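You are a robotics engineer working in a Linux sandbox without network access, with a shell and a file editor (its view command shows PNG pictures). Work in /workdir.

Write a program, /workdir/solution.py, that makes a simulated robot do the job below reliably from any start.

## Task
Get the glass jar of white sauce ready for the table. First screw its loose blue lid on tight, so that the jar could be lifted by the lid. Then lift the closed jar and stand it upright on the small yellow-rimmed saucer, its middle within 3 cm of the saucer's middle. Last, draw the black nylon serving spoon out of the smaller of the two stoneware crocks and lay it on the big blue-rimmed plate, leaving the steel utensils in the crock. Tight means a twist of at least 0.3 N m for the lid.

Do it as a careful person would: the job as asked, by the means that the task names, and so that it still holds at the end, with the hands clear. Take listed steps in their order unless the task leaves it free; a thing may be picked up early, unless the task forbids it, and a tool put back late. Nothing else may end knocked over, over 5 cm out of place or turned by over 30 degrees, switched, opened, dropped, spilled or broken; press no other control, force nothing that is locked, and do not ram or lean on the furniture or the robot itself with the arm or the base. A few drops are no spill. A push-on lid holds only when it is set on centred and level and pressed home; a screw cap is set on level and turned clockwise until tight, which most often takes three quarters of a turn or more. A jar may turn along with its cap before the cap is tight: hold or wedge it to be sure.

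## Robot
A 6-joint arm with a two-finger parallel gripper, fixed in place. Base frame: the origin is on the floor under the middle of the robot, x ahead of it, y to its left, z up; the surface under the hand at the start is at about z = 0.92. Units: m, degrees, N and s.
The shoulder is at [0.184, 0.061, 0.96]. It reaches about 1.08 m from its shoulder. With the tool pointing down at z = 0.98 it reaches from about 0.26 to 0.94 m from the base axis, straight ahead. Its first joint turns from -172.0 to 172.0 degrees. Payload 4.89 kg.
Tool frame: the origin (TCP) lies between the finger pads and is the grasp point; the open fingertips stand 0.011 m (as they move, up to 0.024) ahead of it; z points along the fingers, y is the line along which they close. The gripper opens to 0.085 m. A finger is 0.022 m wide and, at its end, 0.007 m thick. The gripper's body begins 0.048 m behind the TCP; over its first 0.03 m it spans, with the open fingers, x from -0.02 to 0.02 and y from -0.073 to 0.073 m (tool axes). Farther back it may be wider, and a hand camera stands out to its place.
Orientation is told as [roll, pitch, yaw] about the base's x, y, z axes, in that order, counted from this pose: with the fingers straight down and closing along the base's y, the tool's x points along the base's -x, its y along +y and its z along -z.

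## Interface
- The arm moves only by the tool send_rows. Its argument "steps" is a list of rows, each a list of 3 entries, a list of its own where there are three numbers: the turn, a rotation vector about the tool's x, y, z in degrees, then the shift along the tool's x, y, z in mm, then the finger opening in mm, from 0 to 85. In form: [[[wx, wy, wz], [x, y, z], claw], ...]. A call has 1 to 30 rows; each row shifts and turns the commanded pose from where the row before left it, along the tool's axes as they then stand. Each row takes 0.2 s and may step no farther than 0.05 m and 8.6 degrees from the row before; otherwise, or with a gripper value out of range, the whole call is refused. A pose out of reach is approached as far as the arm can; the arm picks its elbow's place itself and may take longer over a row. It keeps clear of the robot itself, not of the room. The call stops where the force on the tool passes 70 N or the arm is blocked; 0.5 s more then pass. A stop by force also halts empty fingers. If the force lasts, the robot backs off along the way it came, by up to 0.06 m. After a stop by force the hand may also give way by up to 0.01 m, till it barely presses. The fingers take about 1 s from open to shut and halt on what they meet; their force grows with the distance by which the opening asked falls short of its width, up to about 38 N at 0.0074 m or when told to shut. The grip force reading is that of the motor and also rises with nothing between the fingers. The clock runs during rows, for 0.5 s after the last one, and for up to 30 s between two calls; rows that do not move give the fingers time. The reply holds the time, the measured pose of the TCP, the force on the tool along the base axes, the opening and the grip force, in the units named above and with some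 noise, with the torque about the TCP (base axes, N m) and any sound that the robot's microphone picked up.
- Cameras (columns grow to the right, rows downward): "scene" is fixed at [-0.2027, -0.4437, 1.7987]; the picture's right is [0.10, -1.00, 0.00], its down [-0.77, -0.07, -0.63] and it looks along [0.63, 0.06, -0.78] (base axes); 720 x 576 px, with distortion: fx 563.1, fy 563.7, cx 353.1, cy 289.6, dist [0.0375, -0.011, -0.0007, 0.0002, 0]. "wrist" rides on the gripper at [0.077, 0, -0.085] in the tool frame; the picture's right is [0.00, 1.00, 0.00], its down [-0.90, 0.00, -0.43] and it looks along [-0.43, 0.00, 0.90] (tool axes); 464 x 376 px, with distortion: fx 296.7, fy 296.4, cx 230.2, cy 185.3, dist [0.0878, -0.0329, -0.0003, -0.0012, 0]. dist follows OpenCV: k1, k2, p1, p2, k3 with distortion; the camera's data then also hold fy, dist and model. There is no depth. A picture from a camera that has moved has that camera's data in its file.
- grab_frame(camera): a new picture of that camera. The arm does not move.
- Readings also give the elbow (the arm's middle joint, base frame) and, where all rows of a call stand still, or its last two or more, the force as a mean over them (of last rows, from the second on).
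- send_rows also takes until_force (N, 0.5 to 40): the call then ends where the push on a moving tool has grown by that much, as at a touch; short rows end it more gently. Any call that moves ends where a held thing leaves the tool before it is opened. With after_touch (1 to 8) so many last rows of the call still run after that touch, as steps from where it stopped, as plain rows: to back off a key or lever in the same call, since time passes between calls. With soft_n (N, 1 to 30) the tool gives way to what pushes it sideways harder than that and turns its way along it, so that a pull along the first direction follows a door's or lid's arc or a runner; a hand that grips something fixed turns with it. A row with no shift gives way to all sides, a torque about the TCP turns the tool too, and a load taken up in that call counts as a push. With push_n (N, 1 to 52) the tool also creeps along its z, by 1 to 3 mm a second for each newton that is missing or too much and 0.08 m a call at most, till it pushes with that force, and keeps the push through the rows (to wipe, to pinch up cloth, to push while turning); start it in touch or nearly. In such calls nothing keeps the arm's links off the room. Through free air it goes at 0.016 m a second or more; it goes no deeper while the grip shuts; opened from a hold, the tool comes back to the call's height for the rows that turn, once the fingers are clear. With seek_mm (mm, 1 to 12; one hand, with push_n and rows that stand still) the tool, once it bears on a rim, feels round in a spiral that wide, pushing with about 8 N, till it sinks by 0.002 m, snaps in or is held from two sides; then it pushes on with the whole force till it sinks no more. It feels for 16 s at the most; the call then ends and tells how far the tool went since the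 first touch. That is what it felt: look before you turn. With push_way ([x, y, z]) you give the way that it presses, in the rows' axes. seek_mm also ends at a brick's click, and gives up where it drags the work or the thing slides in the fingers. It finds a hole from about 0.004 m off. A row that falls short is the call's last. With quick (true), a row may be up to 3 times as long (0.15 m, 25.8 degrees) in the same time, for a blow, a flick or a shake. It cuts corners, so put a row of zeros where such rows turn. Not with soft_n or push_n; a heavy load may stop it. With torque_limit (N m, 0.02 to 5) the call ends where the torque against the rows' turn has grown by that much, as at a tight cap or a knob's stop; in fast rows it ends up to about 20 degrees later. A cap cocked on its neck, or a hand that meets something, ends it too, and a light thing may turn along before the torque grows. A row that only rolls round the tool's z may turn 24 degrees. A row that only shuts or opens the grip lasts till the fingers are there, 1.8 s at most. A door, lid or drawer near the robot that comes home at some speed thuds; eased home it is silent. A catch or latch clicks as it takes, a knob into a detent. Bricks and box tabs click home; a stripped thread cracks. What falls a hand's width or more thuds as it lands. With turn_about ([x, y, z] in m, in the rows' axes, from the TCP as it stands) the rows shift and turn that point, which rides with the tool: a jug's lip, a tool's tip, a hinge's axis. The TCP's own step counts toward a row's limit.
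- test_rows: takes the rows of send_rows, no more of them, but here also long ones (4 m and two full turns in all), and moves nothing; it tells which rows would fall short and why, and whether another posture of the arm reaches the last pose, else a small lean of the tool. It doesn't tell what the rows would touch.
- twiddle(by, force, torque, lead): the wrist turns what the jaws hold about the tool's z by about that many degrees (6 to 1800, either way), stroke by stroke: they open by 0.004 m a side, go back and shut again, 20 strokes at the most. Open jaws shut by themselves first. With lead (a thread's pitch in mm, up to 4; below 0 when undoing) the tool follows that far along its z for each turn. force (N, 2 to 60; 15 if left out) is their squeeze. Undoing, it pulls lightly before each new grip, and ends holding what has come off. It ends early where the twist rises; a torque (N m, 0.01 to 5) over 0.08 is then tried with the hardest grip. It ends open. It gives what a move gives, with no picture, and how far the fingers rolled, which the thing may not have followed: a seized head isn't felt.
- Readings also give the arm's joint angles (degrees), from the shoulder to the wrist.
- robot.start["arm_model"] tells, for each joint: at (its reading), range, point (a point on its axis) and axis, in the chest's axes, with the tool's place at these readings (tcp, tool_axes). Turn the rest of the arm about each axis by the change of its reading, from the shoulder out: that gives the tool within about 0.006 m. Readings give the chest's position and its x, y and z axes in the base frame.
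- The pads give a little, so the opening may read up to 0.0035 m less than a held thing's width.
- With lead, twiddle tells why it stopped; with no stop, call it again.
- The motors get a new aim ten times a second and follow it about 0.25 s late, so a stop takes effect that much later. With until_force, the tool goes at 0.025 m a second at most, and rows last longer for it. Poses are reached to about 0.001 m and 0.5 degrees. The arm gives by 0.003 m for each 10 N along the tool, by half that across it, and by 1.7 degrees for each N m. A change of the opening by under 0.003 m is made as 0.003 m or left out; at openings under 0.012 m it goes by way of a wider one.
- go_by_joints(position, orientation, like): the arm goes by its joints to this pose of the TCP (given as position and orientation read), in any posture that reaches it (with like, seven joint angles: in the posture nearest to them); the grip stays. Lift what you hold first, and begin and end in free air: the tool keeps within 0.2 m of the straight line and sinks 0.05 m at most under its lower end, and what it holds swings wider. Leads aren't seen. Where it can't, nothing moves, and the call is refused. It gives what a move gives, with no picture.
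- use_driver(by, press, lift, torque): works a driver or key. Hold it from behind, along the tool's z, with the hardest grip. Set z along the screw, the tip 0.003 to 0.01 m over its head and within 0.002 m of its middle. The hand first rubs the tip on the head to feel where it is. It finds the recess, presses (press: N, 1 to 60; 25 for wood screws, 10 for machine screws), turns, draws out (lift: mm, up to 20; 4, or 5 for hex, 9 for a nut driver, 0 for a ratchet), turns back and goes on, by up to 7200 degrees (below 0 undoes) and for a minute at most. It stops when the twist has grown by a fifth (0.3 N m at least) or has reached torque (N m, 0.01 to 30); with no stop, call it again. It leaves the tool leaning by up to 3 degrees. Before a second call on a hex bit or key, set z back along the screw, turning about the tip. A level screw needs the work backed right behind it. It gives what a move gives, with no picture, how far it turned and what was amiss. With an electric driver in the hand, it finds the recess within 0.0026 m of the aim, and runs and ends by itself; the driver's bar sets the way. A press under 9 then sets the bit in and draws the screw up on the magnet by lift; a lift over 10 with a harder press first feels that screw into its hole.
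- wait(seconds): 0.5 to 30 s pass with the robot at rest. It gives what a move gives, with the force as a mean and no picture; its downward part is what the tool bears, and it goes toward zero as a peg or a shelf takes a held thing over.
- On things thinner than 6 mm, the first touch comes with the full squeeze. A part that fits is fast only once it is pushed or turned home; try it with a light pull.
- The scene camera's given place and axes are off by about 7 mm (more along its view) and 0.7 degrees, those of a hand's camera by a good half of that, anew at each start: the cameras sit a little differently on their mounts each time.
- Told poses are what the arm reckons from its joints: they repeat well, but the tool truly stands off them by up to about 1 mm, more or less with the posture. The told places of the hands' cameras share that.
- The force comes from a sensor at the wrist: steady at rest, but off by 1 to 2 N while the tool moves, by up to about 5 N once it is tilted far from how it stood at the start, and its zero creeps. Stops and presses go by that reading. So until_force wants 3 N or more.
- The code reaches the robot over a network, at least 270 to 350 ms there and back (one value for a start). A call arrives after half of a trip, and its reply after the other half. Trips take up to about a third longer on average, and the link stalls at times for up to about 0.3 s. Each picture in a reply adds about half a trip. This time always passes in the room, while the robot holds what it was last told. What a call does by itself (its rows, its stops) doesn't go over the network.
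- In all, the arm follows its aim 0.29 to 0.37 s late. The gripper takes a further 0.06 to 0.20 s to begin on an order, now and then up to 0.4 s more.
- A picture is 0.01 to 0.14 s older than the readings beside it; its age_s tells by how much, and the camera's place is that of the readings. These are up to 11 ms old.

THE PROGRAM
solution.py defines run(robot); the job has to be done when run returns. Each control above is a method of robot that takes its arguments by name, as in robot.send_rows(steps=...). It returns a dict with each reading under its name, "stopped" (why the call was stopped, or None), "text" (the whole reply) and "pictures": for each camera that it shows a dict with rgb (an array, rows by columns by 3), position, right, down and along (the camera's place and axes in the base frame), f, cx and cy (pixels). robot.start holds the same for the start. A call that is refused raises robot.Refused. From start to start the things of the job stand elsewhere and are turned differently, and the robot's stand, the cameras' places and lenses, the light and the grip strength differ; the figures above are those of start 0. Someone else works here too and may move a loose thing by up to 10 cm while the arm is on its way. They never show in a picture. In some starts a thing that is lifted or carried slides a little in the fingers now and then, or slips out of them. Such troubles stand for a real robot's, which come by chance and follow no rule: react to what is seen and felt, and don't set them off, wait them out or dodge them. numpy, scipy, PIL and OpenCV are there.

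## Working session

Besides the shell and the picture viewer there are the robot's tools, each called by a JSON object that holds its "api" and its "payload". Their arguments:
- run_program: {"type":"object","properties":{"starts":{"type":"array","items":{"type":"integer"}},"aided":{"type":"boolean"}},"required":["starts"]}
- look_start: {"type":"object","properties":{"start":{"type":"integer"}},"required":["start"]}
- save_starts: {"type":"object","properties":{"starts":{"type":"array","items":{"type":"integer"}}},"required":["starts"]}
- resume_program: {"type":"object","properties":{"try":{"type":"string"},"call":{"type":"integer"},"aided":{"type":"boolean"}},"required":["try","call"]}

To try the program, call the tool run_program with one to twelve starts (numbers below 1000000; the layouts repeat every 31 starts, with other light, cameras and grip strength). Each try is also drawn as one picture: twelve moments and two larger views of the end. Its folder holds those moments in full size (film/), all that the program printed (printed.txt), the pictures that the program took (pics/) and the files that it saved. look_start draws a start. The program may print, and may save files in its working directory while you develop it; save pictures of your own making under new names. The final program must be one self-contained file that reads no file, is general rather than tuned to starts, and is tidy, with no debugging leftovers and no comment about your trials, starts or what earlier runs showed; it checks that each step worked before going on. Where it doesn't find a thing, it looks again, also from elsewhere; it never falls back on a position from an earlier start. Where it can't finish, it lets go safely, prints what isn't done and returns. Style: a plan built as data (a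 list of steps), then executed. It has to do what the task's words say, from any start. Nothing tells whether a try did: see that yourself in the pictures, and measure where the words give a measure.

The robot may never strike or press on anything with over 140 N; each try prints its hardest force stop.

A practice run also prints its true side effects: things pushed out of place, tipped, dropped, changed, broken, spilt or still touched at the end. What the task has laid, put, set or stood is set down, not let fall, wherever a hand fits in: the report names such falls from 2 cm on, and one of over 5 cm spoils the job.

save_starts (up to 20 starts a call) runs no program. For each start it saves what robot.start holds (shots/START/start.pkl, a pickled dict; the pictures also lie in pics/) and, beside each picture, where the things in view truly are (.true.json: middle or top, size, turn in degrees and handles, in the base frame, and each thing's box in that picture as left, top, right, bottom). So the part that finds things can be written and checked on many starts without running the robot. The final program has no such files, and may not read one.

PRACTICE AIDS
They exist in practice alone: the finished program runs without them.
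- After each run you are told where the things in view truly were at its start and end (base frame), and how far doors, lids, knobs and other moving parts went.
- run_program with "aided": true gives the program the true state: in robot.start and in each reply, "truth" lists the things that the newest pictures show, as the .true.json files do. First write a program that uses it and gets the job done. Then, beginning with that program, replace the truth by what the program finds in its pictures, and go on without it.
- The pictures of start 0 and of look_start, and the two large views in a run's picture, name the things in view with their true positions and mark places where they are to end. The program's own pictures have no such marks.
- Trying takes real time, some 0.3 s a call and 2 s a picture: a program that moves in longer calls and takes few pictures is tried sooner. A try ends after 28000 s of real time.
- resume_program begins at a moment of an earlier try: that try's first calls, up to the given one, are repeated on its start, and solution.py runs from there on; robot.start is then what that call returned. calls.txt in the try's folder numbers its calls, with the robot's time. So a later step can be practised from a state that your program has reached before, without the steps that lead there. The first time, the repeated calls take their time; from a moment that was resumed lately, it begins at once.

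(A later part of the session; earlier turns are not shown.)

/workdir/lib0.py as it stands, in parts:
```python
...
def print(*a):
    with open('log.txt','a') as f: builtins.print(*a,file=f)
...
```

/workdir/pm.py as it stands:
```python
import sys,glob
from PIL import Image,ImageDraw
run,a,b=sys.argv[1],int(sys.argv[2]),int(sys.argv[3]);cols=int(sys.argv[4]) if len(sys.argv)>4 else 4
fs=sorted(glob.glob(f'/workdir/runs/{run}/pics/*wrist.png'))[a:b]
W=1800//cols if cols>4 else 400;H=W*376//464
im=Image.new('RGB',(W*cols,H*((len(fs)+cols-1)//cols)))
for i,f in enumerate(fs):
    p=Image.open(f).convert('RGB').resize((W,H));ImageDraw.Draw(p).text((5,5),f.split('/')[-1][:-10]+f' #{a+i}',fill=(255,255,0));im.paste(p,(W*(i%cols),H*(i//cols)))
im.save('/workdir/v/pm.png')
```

{"api": "resume_program", "payload": {"try": "081_start524", "call": 111, "aided": true}}

```text
start 524: the program ran to its end; ended at 156 s after 1 calls; force stops 0; side effects: pasta sauce jar/cap is still touched; picture: runs/086_start524/film.png
truly, at the start (base frame, m): jar of pasta sauce middle [0.566, -0.429, 0.999], turned -145.0 degrees; saucer middle [0.306, -0.661, 0.929], turned -93.0 degrees; serving spoon middle [0.579, -0.661, 1.077], turned -130.0 degrees; dinner plate middle [0.426, -0.239, 0.932], turned 120.0 degrees; lid middle [0.206, -0.359, 0.927], turned 135.0 degrees
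truly, at the end (base frame, m): jar of pasta sauce middle [0.565, -0.427, 0.999], turned -145.0 degrees; saucer middle [0.306, -0.661, 0.929], turned -93.0 degrees; dinner plate middle [0.426, -0.239, 0.932], turned 120.0 degrees; lid middle [0.565, -0.428, 1.078], turned 58.0 degrees; slotted turner middle [0.564, -0.611, 1.073], turned 117.0 degrees; slotted turner middle [0.708, -0.547, 1.092], turned -149.0 degrees; serving spoon middle [0.612, -0.62, 1.064], turned -1.0 degrees; spatula middle [0.749, -0.484, 1.07], turned 29.0 degrees; big stoneware crock middle [0.734, -0.515, 1.023], turned 135.0 degrees; small stoneware crock middle [0.588, -0.631, 1.016], turned 135.0 degrees; poppy mug middle [0.718, -0.556, 1.473], turned -133.0 degrees
{'time': 155.7, 'position': [0.5644, -0.4287, 1.0869], 'orientation': [-0.1, 0.1, -148.1], 'force': [0.2, 0.7, 0.4], 'ft_torque': [0.02, 0.03, 0.01], 'gripper_width': 0.0596, 'stopped': "stopped in row 9: the force on the tool changed by as much as was asked; the commanded pose now lies on the row's line, as far along as the tool got"}
jar of pasta sauce [0.565, -0.427, 0.999] -145.0 0
lid [0.565, -0.428, 1.078] 58.0 0
```

{"api": "resume_program", "payload": {"try": "081_start524", "call": 113, "aided": true}}

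```text
start 524: the program ran to its end; ended at 159 s after 1 calls; force stops 0; side effects: pasta sauce jar/cap is still touched; picture: runs/087_start524/film.png
truly, at the start (base frame, m): jar of pasta sauce middle [0.566, -0.429, 0.999], turned -145.0 degrees; saucer middle [0.306, -0.661, 0.929], turned -93.0 degrees; serving spoon middle [0.579, -0.661, 1.077], turned -130.0 degrees; dinner plate middle [0.426, -0.239, 0.932], turned 120.0 degrees; lid middle [0.206, -0.359, 0.927], turned 135.0 degrees
truly, at the end (base frame, m): jar of pasta sauce middle [0.557, -0.409, 1.001], turned -144.0 degrees; saucer middle [0.306, -0.661, 0.929], turned -93.0 degrees; dinner plate middle [0.426, -0.239, 0.932], turned 120.0 degrees; lid middle [0.56, -0.416, 1.083], turned 61.0 degrees; slotted turner middle [0.564, -0.611, 1.073], turned 117.0 degrees; slotted turner middle [0.708, -0.547, 1.092], turned -149.0 degrees; serving spoon middle [0.612, -0.62, 1.064], turned -1.0 degrees; spatula middle [0.749, -0.484, 1.07], turned 29.0 degrees; big stoneware crock middle [0.734, -0.515, 1.023], turned 135.0 degrees; small stoneware crock middle [0.588, -0.631, 1.016], turned 135.0 degrees; poppy mug middle [0.718, -0.556, 1.473], turned -133.0 degrees
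{'time': 158.1, 'position': [0.5643, -0.4285, 1.0871], 'orientation': [0.0, 0.1, -148.1], 'force': [-0.4, 0.6, -0.1], 'ft_torque': [0.07, 0.01, -0.01], 'gripper_width': 0.0851, 'stopped': None}
jar of pasta sauce [0.557, -0.409, 1.001] -144.0 5
lid [0.56, -0.416, 1.083] 61.0 5
```

{"api": "resume_program", "payload": {"try": "081_start524", "call": 114, "aided": true}}

```text
start 524: the program ran to its end; ended at 160 s after 1 calls; force stops 0; side effects: none; picture: runs/088_start524/film.png
truly, at the start (base frame, m): jar of pasta sauce middle [0.566, -0.429, 0.999], turned -145.0 degrees; saucer middle [0.306, -0.661, 0.929], turned -93.0 degrees; serving spoon middle [0.579, -0.661, 1.077], turned -130.0 degrees; dinner plate middle [0.426, -0.239, 0.932], turned 120.0 degrees; lid middle [0.206, -0.359, 0.927], turned 135.0 degrees
truly, at the end (base frame, m): jar of pasta sauce middle [0.554, -0.403, 0.999], turned -144.0 degrees; saucer middle [0.306, -0.661, 0.929], turned -93.0 degrees; dinner plate middle [0.426, -0.239, 0.932], turned 120.0 degrees; slotted turner middle [0.564, -0.611, 1.073], turned 117.0 degrees; slotted turner middle [0.708, -0.547, 1.092], turned -149.0 degrees; spatula middle [0.749, -0.484, 1.07], turned 29.0 degrees; serving spoon middle [0.612, -0.62, 1.064], turned -1.0 degrees; lid middle [0.576, -0.489, 0.927], turned -14.0 degrees; big stoneware crock middle [0.734, -0.515, 1.023], turned 135.0 degrees; small stoneware crock middle [0.588, -0.631, 1.016], turned 135.0 degrees; poppy mug middle [0.718, -0.556, 1.473], turned -133.0 degrees
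{'time': 159.8, 'position': [0.5643, -0.4285, 1.1304], 'orientation': [0.0, 0.1, -148.1], 'force': [0.6, -0.1, -0.3], 'ft_torque': [0.01, 0.11, -0.01], 'gripper_width': 0.0851, 'stopped': None}
jar of pasta sauce [0.554, -0.403, 0.999] -144.0 0
lid [0.576, -0.489, 0.927] -14.0 180
```

```bash
cd /workdir && cat > solution.py <<'EOF'
def run(robot):
    def show(tag,r):
        g=robot.grab_frame(camera='wrist')
        print(tag,r['time'],r['position'],r['force'],r['gripper_width'],[(t['name'][:3],t['centre'],t.get('yaw'),t.get('tilt')) for t in g['truth'] if t['name'] in ('lid','jar of pasta sauce')],r['text'][-90:] if 'sound' in r['text'] else '')
    show('start',robot.start)
    show('wait',robot.wait(seconds=3))
    for o in (63,66,72,85):
        show(o,robot.send_rows(steps=[[[0,0,0],[0,0,0],o]]))
    show('wait',robot.wait(seconds=2))
EOF
```

```text
(no output)
```

{"api": "resume_program", "payload": {"try": "081_start524", "call": 112, "aided": true}}

```text
start 524: the program ran to its end; ended at 173 s after 13 calls; force stops 0; side effects: none; picture: runs/089_start524/film.png
truly, at the start (base frame, m): jar of pasta sauce middle [0.566, -0.429, 0.999], turned -145.0 degrees; saucer middle [0.306, -0.661, 0.929], turned -93.0 degrees; serving spoon middle [0.579, -0.661, 1.077], turned -130.0 degrees; dinner plate middle [0.426, -0.239, 0.932], turned 120.0 degrees; lid middle [0.206, -0.359, 0.927], turned 135.0 degrees
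truly, at the end (base frame, m): jar of pasta sauce middle [0.565, -0.427, 0.999], turned -145.0 degrees; saucer middle [0.306, -0.661, 0.929], turned -93.0 degrees; dinner plate middle [0.426, -0.239, 0.932], turned 120.0 degrees; lid middle [0.565, -0.427, 1.077], turned 58.0 degrees; slotted turner middle [0.564, -0.611, 1.073], turned 117.0 degrees; slotted turner middle [0.708, -0.547, 1.092], turned -149.0 degrees; serving spoon middle [0.612, -0.62, 1.064], turned -1.0 degrees; spatula middle [0.749, -0.484, 1.07], turned 29.0 degrees; big stoneware crock middle [0.734, -0.515, 1.023], turned 135.0 degrees; small stoneware crock middle [0.588, -0.631, 1.016], turned 135.0 degrees; poppy mug middle [0.718, -0.556, 1.473], turned -133.0 degrees
start 156.1 [0.5643, -0.4286, 1.0867] [0.1, 0.4, 0.3] 0.0596 [('jar', [0.565, -0.427, 0.999], -145.0, 0), ('lid', [0.565, -0.428, 1.078], 58.0, 0)] 
wait 160.6 [0.5643, -0.4287, 1.0867] [0.3, 0.6, 0.0] 0.0596 [('jar', [0.565, -0.427, 0.999], -145.0, 0), ('lid', [0.565, -0.428, 1.078], 58.0, 0)] 
63 162.5 [0.5643, -0.4287, 1.0868] [0.3, 0.2, 0.5] 0.0627 [('jar', [0.565, -0.427, 0.999], -145.0, 0), ('lid', [0.565, -0.427, 1.077], 58.0, 0)] 
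66 164.9 [0.5643, -0.4287, 1.0867] [0.3, 0.1, 0.5] 0.0661 [('jar', [0.565, -0.427, 0.999], -145.0, 0), ('lid', [0.565, -0.427, 1.077], 58.0, 0)] 
72 166.8 [0.5643, -0.4287, 1.0867] [0.6, 0.2, 0.4] 0.072 [('jar', [0.565, -0.427, 0.999], -145.0, 0), ('lid', [0.565, -0.427, 1.077], 58.0, 0)] 
85 169.0 [0.5643, -0.4287, 1.0867] [0.4, 0.0, 0.5] 0.0848 [('jar', [0.565, -0.427, 0.999], -145.0, 0), ('lid', [0.565, -0.427, 1.077], 58.0, 0)] 
wait 172.3 [0.5643, -0.4287, 1.0867] [0.5, 0.1, 0.5] 0.0848 [('jar', [0.565, -0.427, 0.999], -145.0, 0), ('lid', [0.565, -0.427, 1.077], 58.0, 0)]
```

```bash
cd /workdir && sed -i "s/    show('wait',robot.wait(seconds=3))//; s/for o in (63,66,72,85)/for o in (85,)/" solution.py && cat solution.py | tail -6; sed -n 111,116p runs/081_start524/calls.txt; ls runs/081_start524 runs/081_start524/film
```

```text
        print(tag,r['time'],r['position'],r['force'],r['gripper_width'],[(t['name'][:3],t['centre'],t.get('yaw'),t.get('tilt')) for t in g['truth'] if t['name'] in ('lid','jar of pasta sauce')],r['text'][-90:] if 'sound' in r['text'] else '')
    show('start',robot.start)

    for o in (85,):
        show(o,robot.send_rows(steps=[[[0,0,0],[0,0,0],o]]))
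    show('wait',robot.wait(seconds=2))
111 155.7 s send_rows
112 156.1 s grab_frame
113 158.1 s send_rows
114 159.8 s send_rows
115 160.2 s test_rows
116 160.6 s test_rows
runs/081_start524:
calls.txt
film
film.png
pics
printed.txt
solution.py

runs/081_start524/film:
00_0s.png
01_25s.png
02_55s.png
03_91s.png
04_123s.png
05_156s.png
06_199s.png
07_245s.png
08_302s.png
09_414s.png
10_510s.png
11_616s.png
```

{"api": "resume_program", "payload": {"try": "081_start524", "call": 112, "aided": true}}

```text
start 524: the program ran to its end; ended at 163 s after 5 calls; force stops 0; side effects: pasta sauce jar/cap is still touched; picture: runs/090_start524/film.png
truly, at the start (base frame, m): jar of pasta sauce middle [0.566, -0.429, 0.999], turned -145.0 degrees; saucer middle [0.306, -0.661, 0.929], turned -93.0 degrees; serving spoon middle [0.579, -0.661, 1.077], turned -130.0 degrees; dinner plate middle [0.426, -0.239, 0.932], turned 120.0 degrees; lid middle [0.206, -0.359, 0.927], turned 135.0 degrees
truly, at the end (base frame, m): jar of pasta sauce middle [0.554, -0.408, 1.002], turned -145.0 degrees; saucer middle [0.306, -0.661, 0.929], turned -93.0 degrees; dinner plate middle [0.426, -0.239, 0.932], turned 120.0 degrees; lid middle [0.559, -0.416, 1.08], turned 58.0 degrees; slotted turner middle [0.564, -0.611, 1.073], turned 117.0 degrees; slotted turner middle [0.708, -0.547, 1.092], turned -149.0 degrees; serving spoon middle [0.612, -0.62, 1.064], turned -1.0 degrees; spatula middle [0.749, -0.484, 1.07], turned 29.0 degrees; big stoneware crock middle [0.734, -0.515, 1.023], turned 135.0 degrees; small stoneware crock middle [0.588, -0.631, 1.016], turned 135.0 degrees; poppy mug middle [0.718, -0.556, 1.473], turned -133.0 degrees
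start 156.1 [0.5643, -0.4286, 1.0867] [0.1, 0.4, 0.3] 0.0596 [('jar', [0.565, -0.427, 0.999], -145.0, 0), ('lid', [0.565, -0.428, 1.078], 58.0, 0)] 
85 158.5 [0.5642, -0.4285, 1.087] [0.0, 0.7, -0.4] 0.0851 [('jar', [0.554, -0.408, 1.002], -145.0, 6), ('lid', [0.559, -0.416, 1.08], 58.0, 6)] 
wait 161.9 [0.5642, -0.4285, 1.0869] [-0.1, 0.7, -0.2] 0.0851 [('jar', [0.554, -0.408, 1.002], -145.0, 6), ('lid', [0.559, -0.416, 1.08], 58.0, 6)]
```

```bash
cd /workdir && cp solution.py /tmp/probe.py && sed -i "s/^    for o in (85,)/    show('wait',robot.wait(seconds=3))\n    for o in (85,)/" solution.py
```

```text
(no output)
```

{"api": "resume_program", "payload": {"try": "081_start524", "call": 112, "aided": true}}

```text
start 524: the program ran to its end; ended at 168 s after 7 calls; force stops 0; side effects: none; picture: runs/091_start524/film.png
truly, at the start (base frame, m): jar of pasta sauce middle [0.566, -0.429, 0.999], turned -145.0 degrees; saucer middle [0.306, -0.661, 0.929], turned -93.0 degrees; serving spoon middle [0.579, -0.661, 1.077], turned -130.0 degrees; dinner plate middle [0.426, -0.239, 0.932], turned 120.0 degrees; lid middle [0.206, -0.359, 0.927], turned 135.0 degrees
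truly, at the end (base frame, m): jar of pasta sauce middle [0.566, -0.428, 0.999], turned -145.0 degrees; saucer middle [0.306, -0.661, 0.929], turned -93.0 degrees; dinner plate middle [0.426, -0.239, 0.932], turned 120.0 degrees; lid middle [0.566, -0.428, 1.077], turned 58.0 degrees; slotted turner middle [0.564, -0.611, 1.073], turned 117.0 degrees; slotted turner middle [0.708, -0.547, 1.092], turned -149.0 degrees; serving spoon middle [0.612, -0.62, 1.064], turned -1.0 degrees; spatula middle [0.749, -0.484, 1.07], turned 29.0 degrees; big stoneware crock middle [0.734, -0.515, 1.023], turned 135.0 degrees; small stoneware crock middle [0.588, -0.631, 1.016], turned 135.0 degrees; poppy mug middle [0.718, -0.556, 1.473], turned -133.0 degrees
start 156.8 [0.5647, -0.4289, 1.0803] [1.2, 1.0, 0.1] 0.0591 [('jar', [0.566, -0.428, 0.999], -145.0, 0), ('lid', [0.566, -0.428, 1.078], 58.0, 0)] 
wait 161.3 [0.5647, -0.4289, 1.0803] [1.1, 0.8, -0.2] 0.0591 [('jar', [0.566, -0.428, 0.999], -145.0, 0), ('lid', [0.566, -0.428, 1.078], 58.0, 0)] 
85 163.4 [0.5647, -0.4289, 1.0803] [0.2, 0.2, -0.2] 0.0851 [('jar', [0.566, -0.428, 0.999], -145.0, 0), ('lid', [0.566, -0.428, 1.077], 58.0, 0)] 
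wait 166.8 [0.5647, -0.4289, 1.0803] [0.3, 0.2, 0.0] 0.0851 [('jar', [0.566, -0.428, 0.999], -145.0, 0), ('lid', [0.566, -0.428, 1.077], 58.0, 0)]
```

```bash
cd /workdir && sed "s/for o in (85,)/for o in (64,85)/" /tmp/probe.py > solution.py
```

```text
(no output)
```

{"api": "resume_program", "payload": {"try": "081_start524", "call": 112, "aided": true}}

```text
start 524: the program ran to its end; ended at 164 s after 7 calls; force stops 0; side effects: none; picture: runs/092_start524/film.png
truly, at the start (base frame, m): jar of pasta sauce middle [0.566, -0.429, 0.999], turned -145.0 degrees; saucer middle [0.306, -0.661, 0.929], turned -93.0 degrees; serving spoon middle [0.579, -0.661, 1.077], turned -130.0 degrees; dinner plate middle [0.426, -0.239, 0.932], turned 120.0 degrees; lid middle [0.206, -0.359, 0.927], turned 135.0 degrees
truly, at the end (base frame, m): jar of pasta sauce middle [0.565, -0.427, 0.999], turned -145.0 degrees; saucer middle [0.306, -0.661, 0.929], turned -93.0 degrees; dinner plate middle [0.426, -0.239, 0.932], turned 120.0 degrees; lid middle [0.565, -0.427, 1.077], turned 58.0 degrees; slotted turner middle [0.564, -0.611, 1.073], turned 117.0 degrees; slotted turner middle [0.708, -0.547, 1.092], turned -149.0 degrees; serving spoon middle [0.612, -0.62, 1.064], turned -1.0 degrees; spatula middle [0.749, -0.484, 1.07], turned 29.0 degrees; big stoneware crock middle [0.734, -0.515, 1.023], turned 135.0 degrees; small stoneware crock middle [0.588, -0.631, 1.016], turned 135.0 degrees; poppy mug middle [0.718, -0.556, 1.473], turned -133.0 degrees
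start 156.1 [0.5643, -0.4286, 1.0867] [0.1, 0.4, 0.3] 0.0596 [('jar', [0.565, -0.427, 0.999], -145.0, 0), ('lid', [0.565, -0.428, 1.078], 58.0, 0)] 
64 158.1 [0.5643, -0.4286, 1.0868] [0.0, -0.6, 0.0] 0.0636 [('jar', [0.565, -0.427, 0.999], -145.0, 0), ('lid', [0.565, -0.427, 1.077], 58.0, 0)] 
85 160.3 [0.5643, -0.4286, 1.0867] [0.0, -0.6, 0.1] 0.0851 [('jar', [0.565, -0.427, 0.999], -145.0, 0), ('lid', [0.565, -0.427, 1.077], 58.0, 0)] 
wait 163.7 [0.5643, -0.4286, 1.0867] [0.2, -0.4, 0.3] 0.0851 [('jar', [0.565, -0.427, 0.999], -145.0, 0), ('lid', [0.565, -0.427, 1.077], 58.0, 0)]
```

View /workdir/runs/081_start528/film.png

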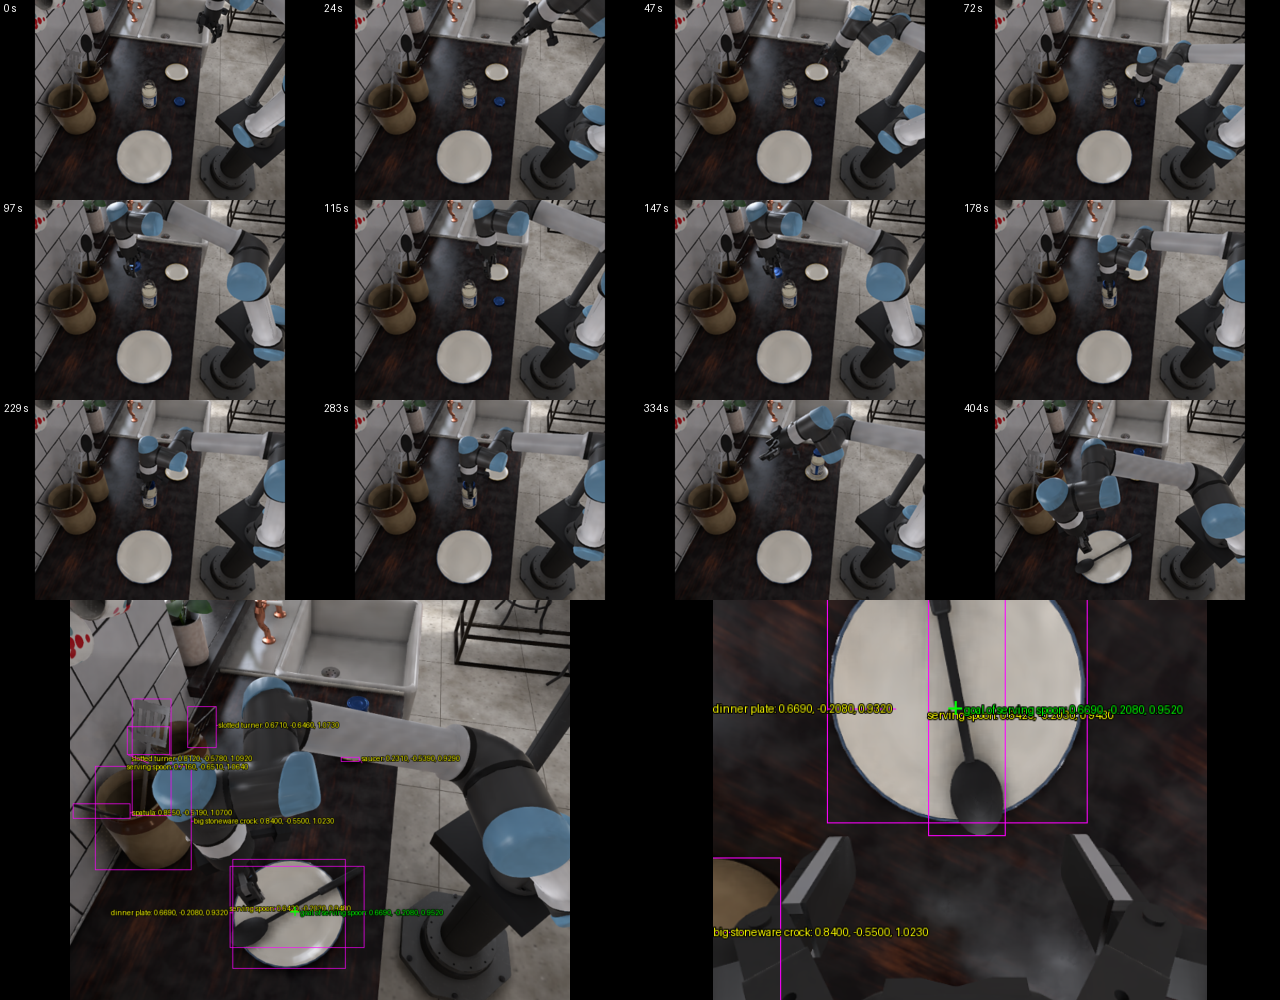

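```bash
cd /workdir && grep -v test_rows runs/081_start528/calls.txt | sed -n 55,175p | sed 's/send_rows/S/; s/grab_frame/LOOK/; s/ s / /' | tr '\n' ';'; python3 pm.py 081_start528 14 32 6
```

```text
96 133.7 S;97 136.7 S;98 139.3 S;99 142.9 S;101 147.0 S;102 147.4 LOOK;104 149.6 S;105 149.9 LOOK;106 152.1 S;107 152.5 LOOK;108 154.3 S;109 157.2 S;110 157.6 LOOK;111 159.2 S;112 161.7 S;113 162.0 LOOK;114 163.8 S;115 165.5 S;117 167.6 S;118 168.0 LOOK;120 170.8 S;121 171.2 LOOK;122 178.1 S;123 180.3 S;124 182.0 S;125 183.6 S;126 185.2 S;127 186.8 S;128 188.6 S;129 190.2 S;130 191.9 S;131 193.6 S;132 195.2 S;133 196.8 S;134 198.4 S;135 200.1 S;136 201.7 S;137 203.9 S;138 206.3 S;140 208.5 S;141 208.8 LOOK;143 215.9 S;144 216.3 LOOK;145 223.3 S;146 225.5 S;147 227.2 S;148 228.9 S;149 230.5 S;150 232.1 S;151 234.2 S;152 236.4 S;153 238.9 S;155 241.0 S;156 241.4 LOOK;158 244.8 S;159 245.1 LOOK;160 247.1 wait;161 249.8 S;162 252.2 S;163 254.3 S;164 256.1 wait;165 257.3 S;167 259.2 S;168 263.1 S;169 264.9 S;170 266.1 S;171 267.8 S;173 269.9 S;174 270.2 LOOK;176 272.9 S;177 273.2 LOOK;178 280.4 S;179 282.6 S;180 284.3 S;181 285.9 S;182 288.1 S;183 290.5 S;185 293.7 S;186 294.0 LOOK;188 297.6 S;189 297.9 LOOK;191 300.4 S;192 300.7 LOOK;193 302.8 wait;194 306.4 S;195 308.9 S;196 310.9 S;197 312.7 wait;199 317.5 S;200 317.8 LOOK;201 322.5 S;202 324.1 S;203 326.0 S;205 328.1 S;206 328.4 LOOK;207 329.9 S;209 333.9 S;210 334.2 LOOK;212 337.2 S;213 337.6 LOOK;215 340.5 S;216 340.9 LOOK;217 344.0 S;219 347.5 S;220 351.7 S;221 352.0 LOOK;222 357.2 S;223 359.2 S;224 365.0 S;225 367.6 S;228 377.4 S;229 379.6 S;230 379.9 LOOK;231 382.2 S;232 387.7 S;233 389.8 S;234 391.4 S;235 392.9 S;236 395.9 S;237 398.1 S;238 400.1 S;
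```

View /workdir/v/pm.png

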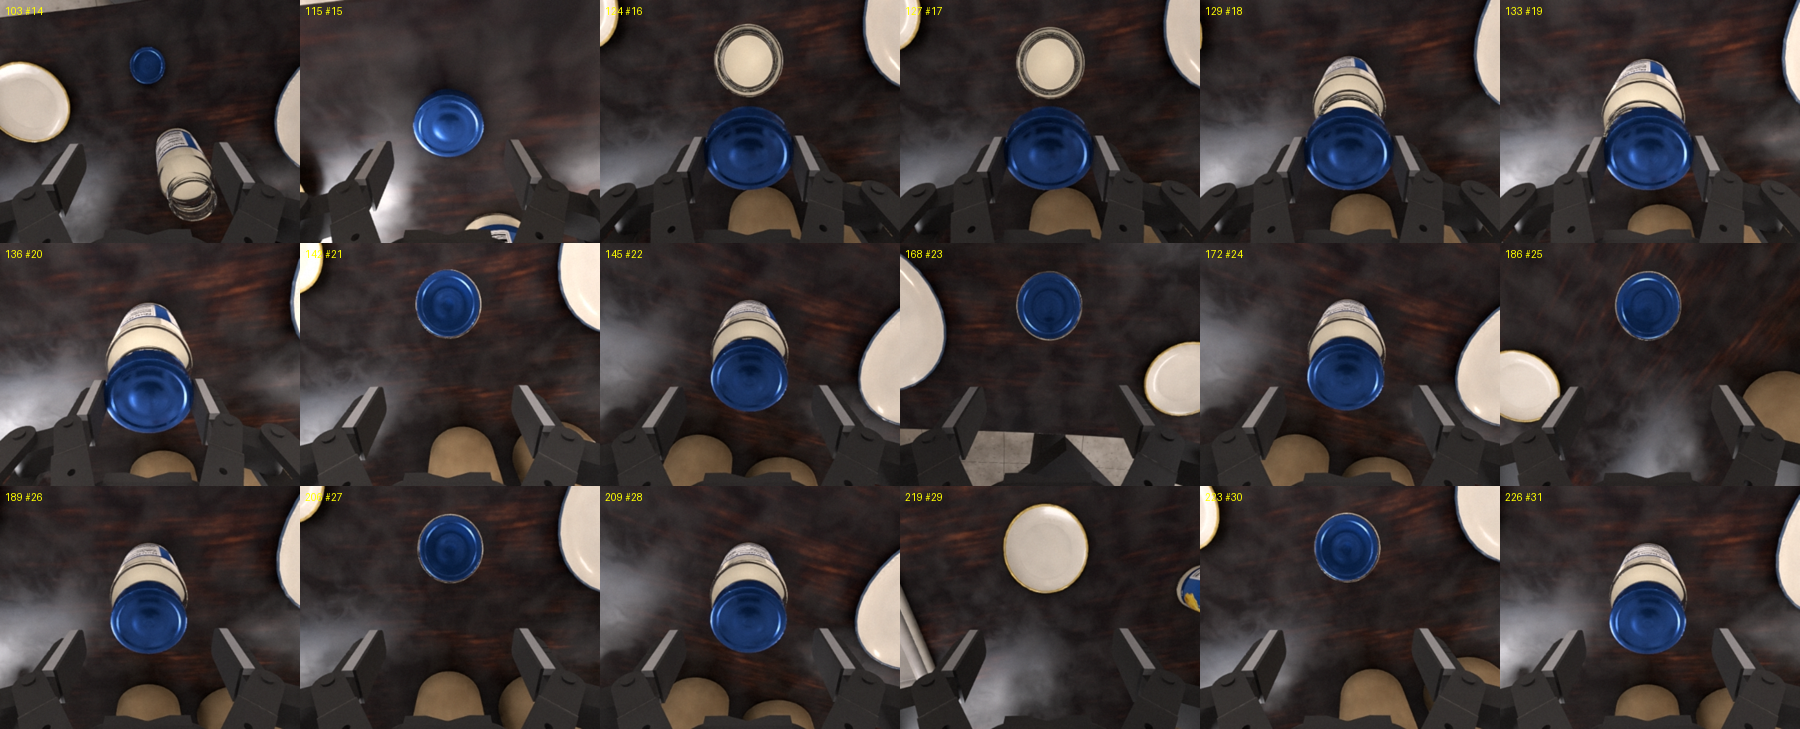

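```bash
cd /workdir && cat > solution.py <<'EOF'
def run(robot):
    r=robot.start
    print({k:r.get(k) for k in ('time','position','orientation','force','ft_torque','gripper_width','stopped')})
    r=robot.grab_frame(camera='wrist')
    for t in r['truth']:
        if t['name'] in ('lid','jar of pasta sauce','saucer'): print(t['name'],t['centre'],t.get('yaw'),t.get('tilt'))
EOF
cp solution.py /tmp/peek.py
```

```text
(no output)
```

{"api": "resume_program", "payload": {"try": "081_start528", "call": 151, "aided": true}}

```text
start 528: the program ran to its end; ended at 235 s after 1 calls; force stops 0; side effects: pasta sauce jar/cap is still touched; picture: runs/093_start528/film.png
truly, at the start (base frame, m): jar of pasta sauce middle [0.487, -0.445, 0.999], turned 16.0 degrees; saucer middle [0.231, -0.539, 0.929], turned -92.0 degrees; serving spoon middle [0.685, -0.696, 1.077], turned -130.0 degrees; dinner plate middle [0.669, -0.208, 0.932], turned 135.0 degrees; lid middle [0.351, -0.356, 0.927], turned 135.0 degrees
truly, at the end (base frame, m): jar of pasta sauce middle [0.488, -0.444, 0.999], turned 11.0 degrees; saucer middle [0.231, -0.539, 0.929], turned -92.0 degrees; serving spoon middle [0.685, -0.696, 1.077], turned -130.0 degrees; dinner plate middle [0.669, -0.208, 0.932], turned 135.0 degrees; lid middle [0.488, -0.444, 1.075], turned -141.0 degrees; slotted turner middle [0.671, -0.647, 1.073], turned 117.0 degrees; small stoneware crock middle [0.694, -0.666, 1.016], turned 135.0 degrees; serving spoon middle [0.718, -0.655, 1.064], turned -1.0 degrees; slotted turner middle [0.814, -0.583, 1.092], turned -149.0 degrees; big stoneware crock middle [0.84, -0.55, 1.023], turned 135.0 degrees; spatula middle [0.855, -0.519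, 1.07], turned 29.0 degrees
truly, parts that move: sink-side top drawer slides from 0 (shut) to 420 (open) mm: 0 at the start, 0 to 0 on the way, 0 at the end
{'time': 234.2, 'position': [0.4887, -0.4448, 1.0333], 'orientation': [0.5, -0.2, -100.1], 'force': [-2.7, 1.3, 5.7], 'ft_torque': [-0.02, -0.08, 0.04], 'gripper_width': 0.0861, 'stopped': 'stopped in row 3: the held thing left the tool; the commanded pose is now the measured one'}
jar of pasta sauce [0.488, -0.444, 0.999] 11.0 0
saucer [0.231, -0.539, 0.929] -92.0 0
lid [0.488, -0.444, 1.075] -141.0 0
```

{"api": "resume_program", "payload": {"try": "081_start528", "call": 181, "aided": true}}

```text
start 528: the program ran to its end; ended at 287 s after 1 calls; force stops 0; side effects: pasta sauce jar/cap is still touched; picture: runs/094_start528/film.png
truly, at the start (base frame, m): jar of pasta sauce middle [0.487, -0.445, 0.999], turned 16.0 degrees; saucer middle [0.231, -0.539, 0.929], turned -92.0 degrees; serving spoon middle [0.685, -0.696, 1.077], turned -130.0 degrees; dinner plate middle [0.669, -0.208, 0.932], turned 135.0 degrees; lid middle [0.351, -0.356, 0.927], turned 135.0 degrees
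truly, at the end (base frame, m): jar of pasta sauce middle [0.488, -0.444, 0.999], turned -15.0 degrees; saucer middle [0.231, -0.539, 0.929], turned -92.0 degrees; serving spoon middle [0.685, -0.696, 1.077], turned -130.0 degrees; dinner plate middle [0.669, -0.208, 0.932], turned 135.0 degrees; lid middle [0.488, -0.444, 1.074], turned -173.0 degrees; slotted turner middle [0.671, -0.647, 1.073], turned 117.0 degrees; small stoneware crock middle [0.694, -0.666, 1.016], turned 135.0 degrees; serving spoon middle [0.718, -0.655, 1.064], turned -1.0 degrees; slotted turner middle [0.814, -0.583, 1.092], turned -149.0 degrees; big stoneware crock middle [0.84, -0.55, 1.023], turned 135.0 degrees; spatula middle [0.855, -0.519, 1.07], turned 29.0 degrees
{'time': 285.9, 'position': [0.4892, -0.4442, 1.0326], 'orientation': [0.0, -0.7, -54.9], 'force': [-3.4, -0.3, 44.2], 'ft_torque': [0.04, -0.09, 0.6], 'gripper_width': 0.0864, 'stopped': None}
jar of pasta sauce [0.488, -0.444, 0.999] -15.0 0
saucer [0.231, -0.539, 0.929] -92.0 0
lid [0.488, -0.444, 1.074] -173.0 0
```

{"api": "resume_program", "payload": {"try": "081_start528", "call": 205, "aided": true}}

```text
start 528: the program ran to its end; ended at 329 s after 1 calls; force stops 0; side effects: none; picture: runs/095_start528/film.png
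truly, at the start (base frame, m): jar of pasta sauce middle [0.487, -0.445, 0.999], turned 16.0 degrees; saucer middle [0.231, -0.539, 0.929], turned -92.0 degrees; serving spoon middle [0.685, -0.696, 1.077], turned -130.0 degrees; dinner plate middle [0.669, -0.208, 0.932], turned 135.0 degrees; lid middle [0.351, -0.356, 0.927], turned 135.0 degrees
truly, at the end (base frame, m): jar of pasta sauce middle [0.231, -0.54, 1.006], turned -43.0 degrees; saucer middle [0.231, -0.539, 0.929], turned -92.0 degrees; serving spoon middle [0.685, -0.696, 1.077], turned -130.0 degrees; dinner plate middle [0.669, -0.208, 0.932], turned 135.0 degrees; lid middle [0.231, -0.54, 1.082], turned 160.0 degrees; slotted turner middle [0.671, -0.647, 1.073], turned 117.0 degrees
{'time': 328.1, 'position': [0.2505, -0.5959, 1.1632], 'orientation': [-0.1, 10.1, -72.2], 'force': [0.4, 0.8, 0.2], 'ft_torque': [-0.12, 0.08, 0.04], 'gripper_width': 0.0851, 'stopped': None}
jar of pasta sauce [0.231, -0.54, 1.006] -43.0 0
saucer [0.231, -0.539, 0.929] -92.0 0
lid [0.231, -0.54, 1.082] 160.0 0
```

```bash
cd /workdir && grep -l "push_n.*\(stopped\|left the tool\)" runs/*/log.txt | head -20; echo; grep -h "push_n.*stopped" runs/*/log.txt | sed -E 's/.*(stopped.{0,70}).*/\1/' | sed -E 's/row [0-9]+/row/' | sort | uniq -c; for f in $(grep -l "push_n.*left the tool" runs/*/log.txt | tail -8); do echo == $f; grep -B3 -A2 "push_n.*left the tool" $f | cut -c1-150 | sed 's/_call //' | head -8; grep "askew" $f | head -2; done
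```

```text
runs/014_start2/log.txt
runs/014_start4/log.txt
runs/016_start10/log.txt
runs/016_start2/log.txt
runs/016_start4/log.txt
runs/016_start5/log.txt
runs/022_start35/log.txt
runs/022_start37/log.txt
runs/027_start70/log.txt
runs/031_start77/log.txt
runs/031_start81/log.txt
runs/032_start99/log.txt
runs/033_start80/log.txt
runs/035_start128/log.txt
runs/048_start28/log.txt
runs/050_start431/log.txt
runs/060_start1080/log.txt
runs/060_start2012/log.txt
runs/060_start2018/log.txt
runs/063_start2047/log.txt

      8 stopped in row: it sank and bears again, or is held from two sides; the com
      9 stopped in row: the force on the tool passed its limit at 70 N (the reading
     13 stopped in row: the held thing left the tool; the commanded pose is now the
== runs/035_start128/log.txt
    {'push_n': 46} 3 t 265.9 p [0.3701, -0.6261, 1.0323] F [5.9, 2.5, 44.2] Tz 0.32 w 0.0869 3.4 j7 28.6
    {'push_n': 46} 3 t 267.5 p [0.3694, -0.6278, 1.0321] F [3.0, -1.6, 46.5] Tz 0.45 w 0.0869 3.6 j7 43.3
    {'push_n': 46} 3 t 269.1 p [0.368, -0.6283, 1.0321] F [-0.5, -3.8, 46.0] Tz 0.5 w 0.0869 3.2 j7 58.1
    {'push_n': 2} 6 t 270.9 p [0.3685, -0.6278, 1.033] F [1.5, -0.9, 1.2] Tz 0.02 w 0.0852 0.2 j7 58.6 stopped in row 5: the held thing left the
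    {} 7 t 273.3 p [0.368, -0.6273, 1.1302] F [0.2, 0.0, -0.3] Tz 0.01 w 0.0852 0.2 j7 58.6
  cpu 0.9
== runs/048_start28/log.txt
    {'push_n': 46} 3 t 371.4 p [0.5676, -0.4299, 1.033] F [-4.3, -5.0, 45.9] Tz 0.1 w 0.0868 4.1 j7 -1.7
    {'push_n': 46} 3 t 372.9 p [0.5672, -0.4304, 1.0328] F [-2.9, -4.7, 45.7] Tz 0.09 w 0.0868 3.5 j7 13.2
    {'push_n': 46} 3 t 374.5 p [0.5667, -0.4303, 1.0329] F [-4.5, -4.6, 47.5] Tz 0.11 w 0.0868 4.3 j7 28.1
    {'push_n': 2} 6 t 375.9 p [0.567, -0.429, 1.0342] F [-0.9, -0.9, 2.1] Tz 0.02 w 0.0852 0.9 j7 28.2 stopped in row 4: the held thing left the
    {} 7 t 378.3 p [0.5677, -0.4289, 1.1292] F [0.7, 0.6, -0.5] Tz 0.0 w 0.0848 0.2 j7 28.3
    {} 4 t 383.0 p [0.5622, -0.3979, 1.1888] F [1.2, -0.6, -0.7] Tz -0.03 w 0.0848 0.0 j7 31.3
== runs/050_start431/log.txt
    {'push_n': 46} 3 t 158.7 p [0.5672, -0.4287, 1.0347] F [-2.3, -1.3, 45.4] Tz 0.09 w 0.0868 3.1 j7 -2.0
    {'push_n': 46} 3 t 160.5 p [0.5672, -0.4288, 1.0347] F [-2.6, 0.2, 45.3] Tz -0.01 w 0.0868 2.8 j7 13.3
    {'push_n': 46} 3 t 162.2 p [0.5672, -0.4289, 1.0346] F [-3.6, -0.4, 45.4] Tz 0.08 w 0.0868 3.1 j7 28.2
    {'push_n': 2} 6 t 164.0 p [0.567, -0.4275, 1.0354] F [-1.5, -1.1, 0.8] Tz 0.03 w 0.0851 0.7 j7 28.3 stopped in row 5: the held thing left th
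    {} 7 t 166.5 p [0.5674, -0.4271, 1.1292] F [-0.8, 0.0, -1.3] Tz -0.01 w 0.0851 0.0 j7 28.4
    {} 4 t 171.6 p [0.5626, -0.3976, 1.1889] F [-0.6, -0.6, -0.6] Tz 0.04 w 0.0851 0.0 j7 31.4
--
    {'push_n': 46} 3 t 303.7 p [0.5654, -0.4262, 1.0323] F [-1.1, -0.9, 45.7] Tz 0.29 w 0.0868 3.4 j7 -17.2
== runs/060_start1080/log.txt
    {'push_n': 46} 3 t 208.1 p [0.279, -0.4171, 1.0327] F [1.3, 2.2, 44.1] Tz 0.27 w 0.0868 2.0 j7 22.9
    {'push_n': 46} 3 t 209.8 p [0.2791, -0.4171, 1.0325] F [1.8, 2.0, 44.1] Tz 0.44 w 0.0868 2.4 j7 37.3
    {'push_n': 46} 3 t 211.3 p [0.2793, -0.4181, 1.0325] F [-0.6, 1.9, 46.2] Tz 0.57 w 0.0868 2.4 j7 52.5
    {'push_n': 2} 6 t 213.6 p [0.2792, -0.4167, 1.0335] F [0.5, -0.9, 0.1] Tz -0.01 w 0.0852 0.1 j7 53.5 stopped in row 6: the held thing left t
    {} 7 t 216.1 p [0.279, -0.4163, 1.1302] F [0.2, -0.2, -0.6] Tz -0.02 w 0.0852 0.0 j7 53.4
  cpu 0.8
== runs/060_start2012/log.txt
    {'push_n': 46} 3 t 243.3 p [0.5636, -0.4293, 1.035] F [-1.2, 2.2, 46.0] Tz 0.05 w 0.087 3.4 j7 -1.5
    {'push_n': 46} 3 t 244.8 p [0.5634, -0.4293, 1.0348] F [-0.8, 0.8, 46.0] Tz 0.06 w 0.087 2.6 j7 13.3
    {'push_n': 46} 3 t 246.4 p [0.5633, -0.4292, 1.0347] F [-2.0, 1.9, 46.2] Tz 0.06 w 0.087 3.4 j7 28.1
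    {'push_n': 2} 6 t 248.2 p [0.5634, -0.4289, 1.0358] F [0.1, 0.0, 0.8] Tz 0.01 w 0.085 0.6 j7 28.1 stopped in row 5: the held thing left the 
    {} 7 t 250.6 p [0.5639, -0.43, 1.1299] F [0.6, -0.1, 0.1] Tz -0.01 w 0.085 0.0 j7 28.1
    {} 4 t 255.8 p [0.5587, -0.4023, 1.19] F [-0.2, 0.2, -0.4] Tz -0.02 w 0.085 0.0 j7 31.0
== runs/060_start2018/log.txt
    {'push_n': 46} 3 t 164.3 p [0.332, -0.4686, 1.0327] F [4.6, -3.7, 44.1] Tz 0.34 w 0.0868 2.7 j7 39.9
    {'push_n': 46} 3 t 165.8 p [0.3305, -0.4685, 1.0323] F [0.7, -3.0, 46.7] Tz 0.57 w 0.0868 2.6 j7 54.7
    {'push_n': 46} 3 t 167.3 p [0.3302, -0.4689, 1.0323] F [-0.3, -0.8, 46.5] Tz 0.56 w 0.0868 2.0 j7 69.3
    {'push_n': 2} 6 t 169.1 p [0.3301, -0.4673, 1.0335] F [0.8, -1.8, 1.5] Tz -0.01 w 0.0852 0.0 j7 70.4 stopped in row 4: the held thing left t
    {} 7 t 171.4 p [0.3303, -0.4666, 1.1298] F [1.0, -0.1, 0.4] Tz 0.01 w 0.0852 0.0 j7 70.4
  cpu 0.8
== runs/063_start2047/log.txt
    {'push_n': 46} 3 t 170.1 p [0.4878, -0.4455, 1.0325] F [-0.5, 2.8, 45.4] Tz 0.23 w 0.0868 2.7 j7 27.1
    {'push_n': 46} 3 t 171.6 p [0.4885, -0.4461, 1.0326] F [1.4, 3.1, 44.9] Tz 0.41 w 0.0868 2.8 j7 42.0
    {'push_n': 46} 3 t 173.1 p [0.4878, -0.4468, 1.0325] F [-0.6, 1.4, 47.1] Tz 0.54 w 0.0868 2.7 j7 56.5
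    {'push_n': 2} 6 t 175.0 p [0.488, -0.4456, 1.0334] F [0.1, 0.2, -0.1] Tz 0.0 w 0.0852 0.2 j7 57.2 stopped in row 5: the held thing left the 
    {} 7 t 177.3 p [0.488, -0.4451, 1.1296] F [-0.7, 0.7, -1.1] Tz 0.01 w 0.0852 0.0 j7 57.3
  cpu 0.8
== runs/063_start2049/log.txt
    {'push_n': 46} 3 t 141.5 p [0.3336, -0.4658, 1.0348] F [5.3, 8.3, 45.4] Tz 0.06 w 0.0866 2.3 j7 130.8
    {'push_n': 46} 3 t 143.1 p [0.3337, -0.4663, 1.0345] F [5.2, 8.2, 45.1] Tz 0.06 w 0.0866 2.8 j7 146.0
    {'push_n': 46} 3 t 144.7 p [0.3339, -0.4663, 1.0343] F [6.1, 5.2, 44.9] Tz 0.05 w 0.0866 2.3 j7 160.9
    {'push_n': 2} 6 t 146.5 p [0.3323, -0.466, 1.0353] F [1.2, 0.8, 1.1] Tz -0.02 w 0.0851 0.1 j7 160.7 stopped in row 5: the held thing left th
    {} 7 t 148.9 p [0.3323, -0.466, 1.1295] F [-0.1, 0.2, 0.6] Tz -0.02 w 0.0851 0.0 j7 160.7
    {} 4 t 151.1 p [0.2962, -0.4156, 1.1626] F [-0.1, 0.5, 0.3] Tz 0.0 w 0.0851 0.0 j7 156.3
```

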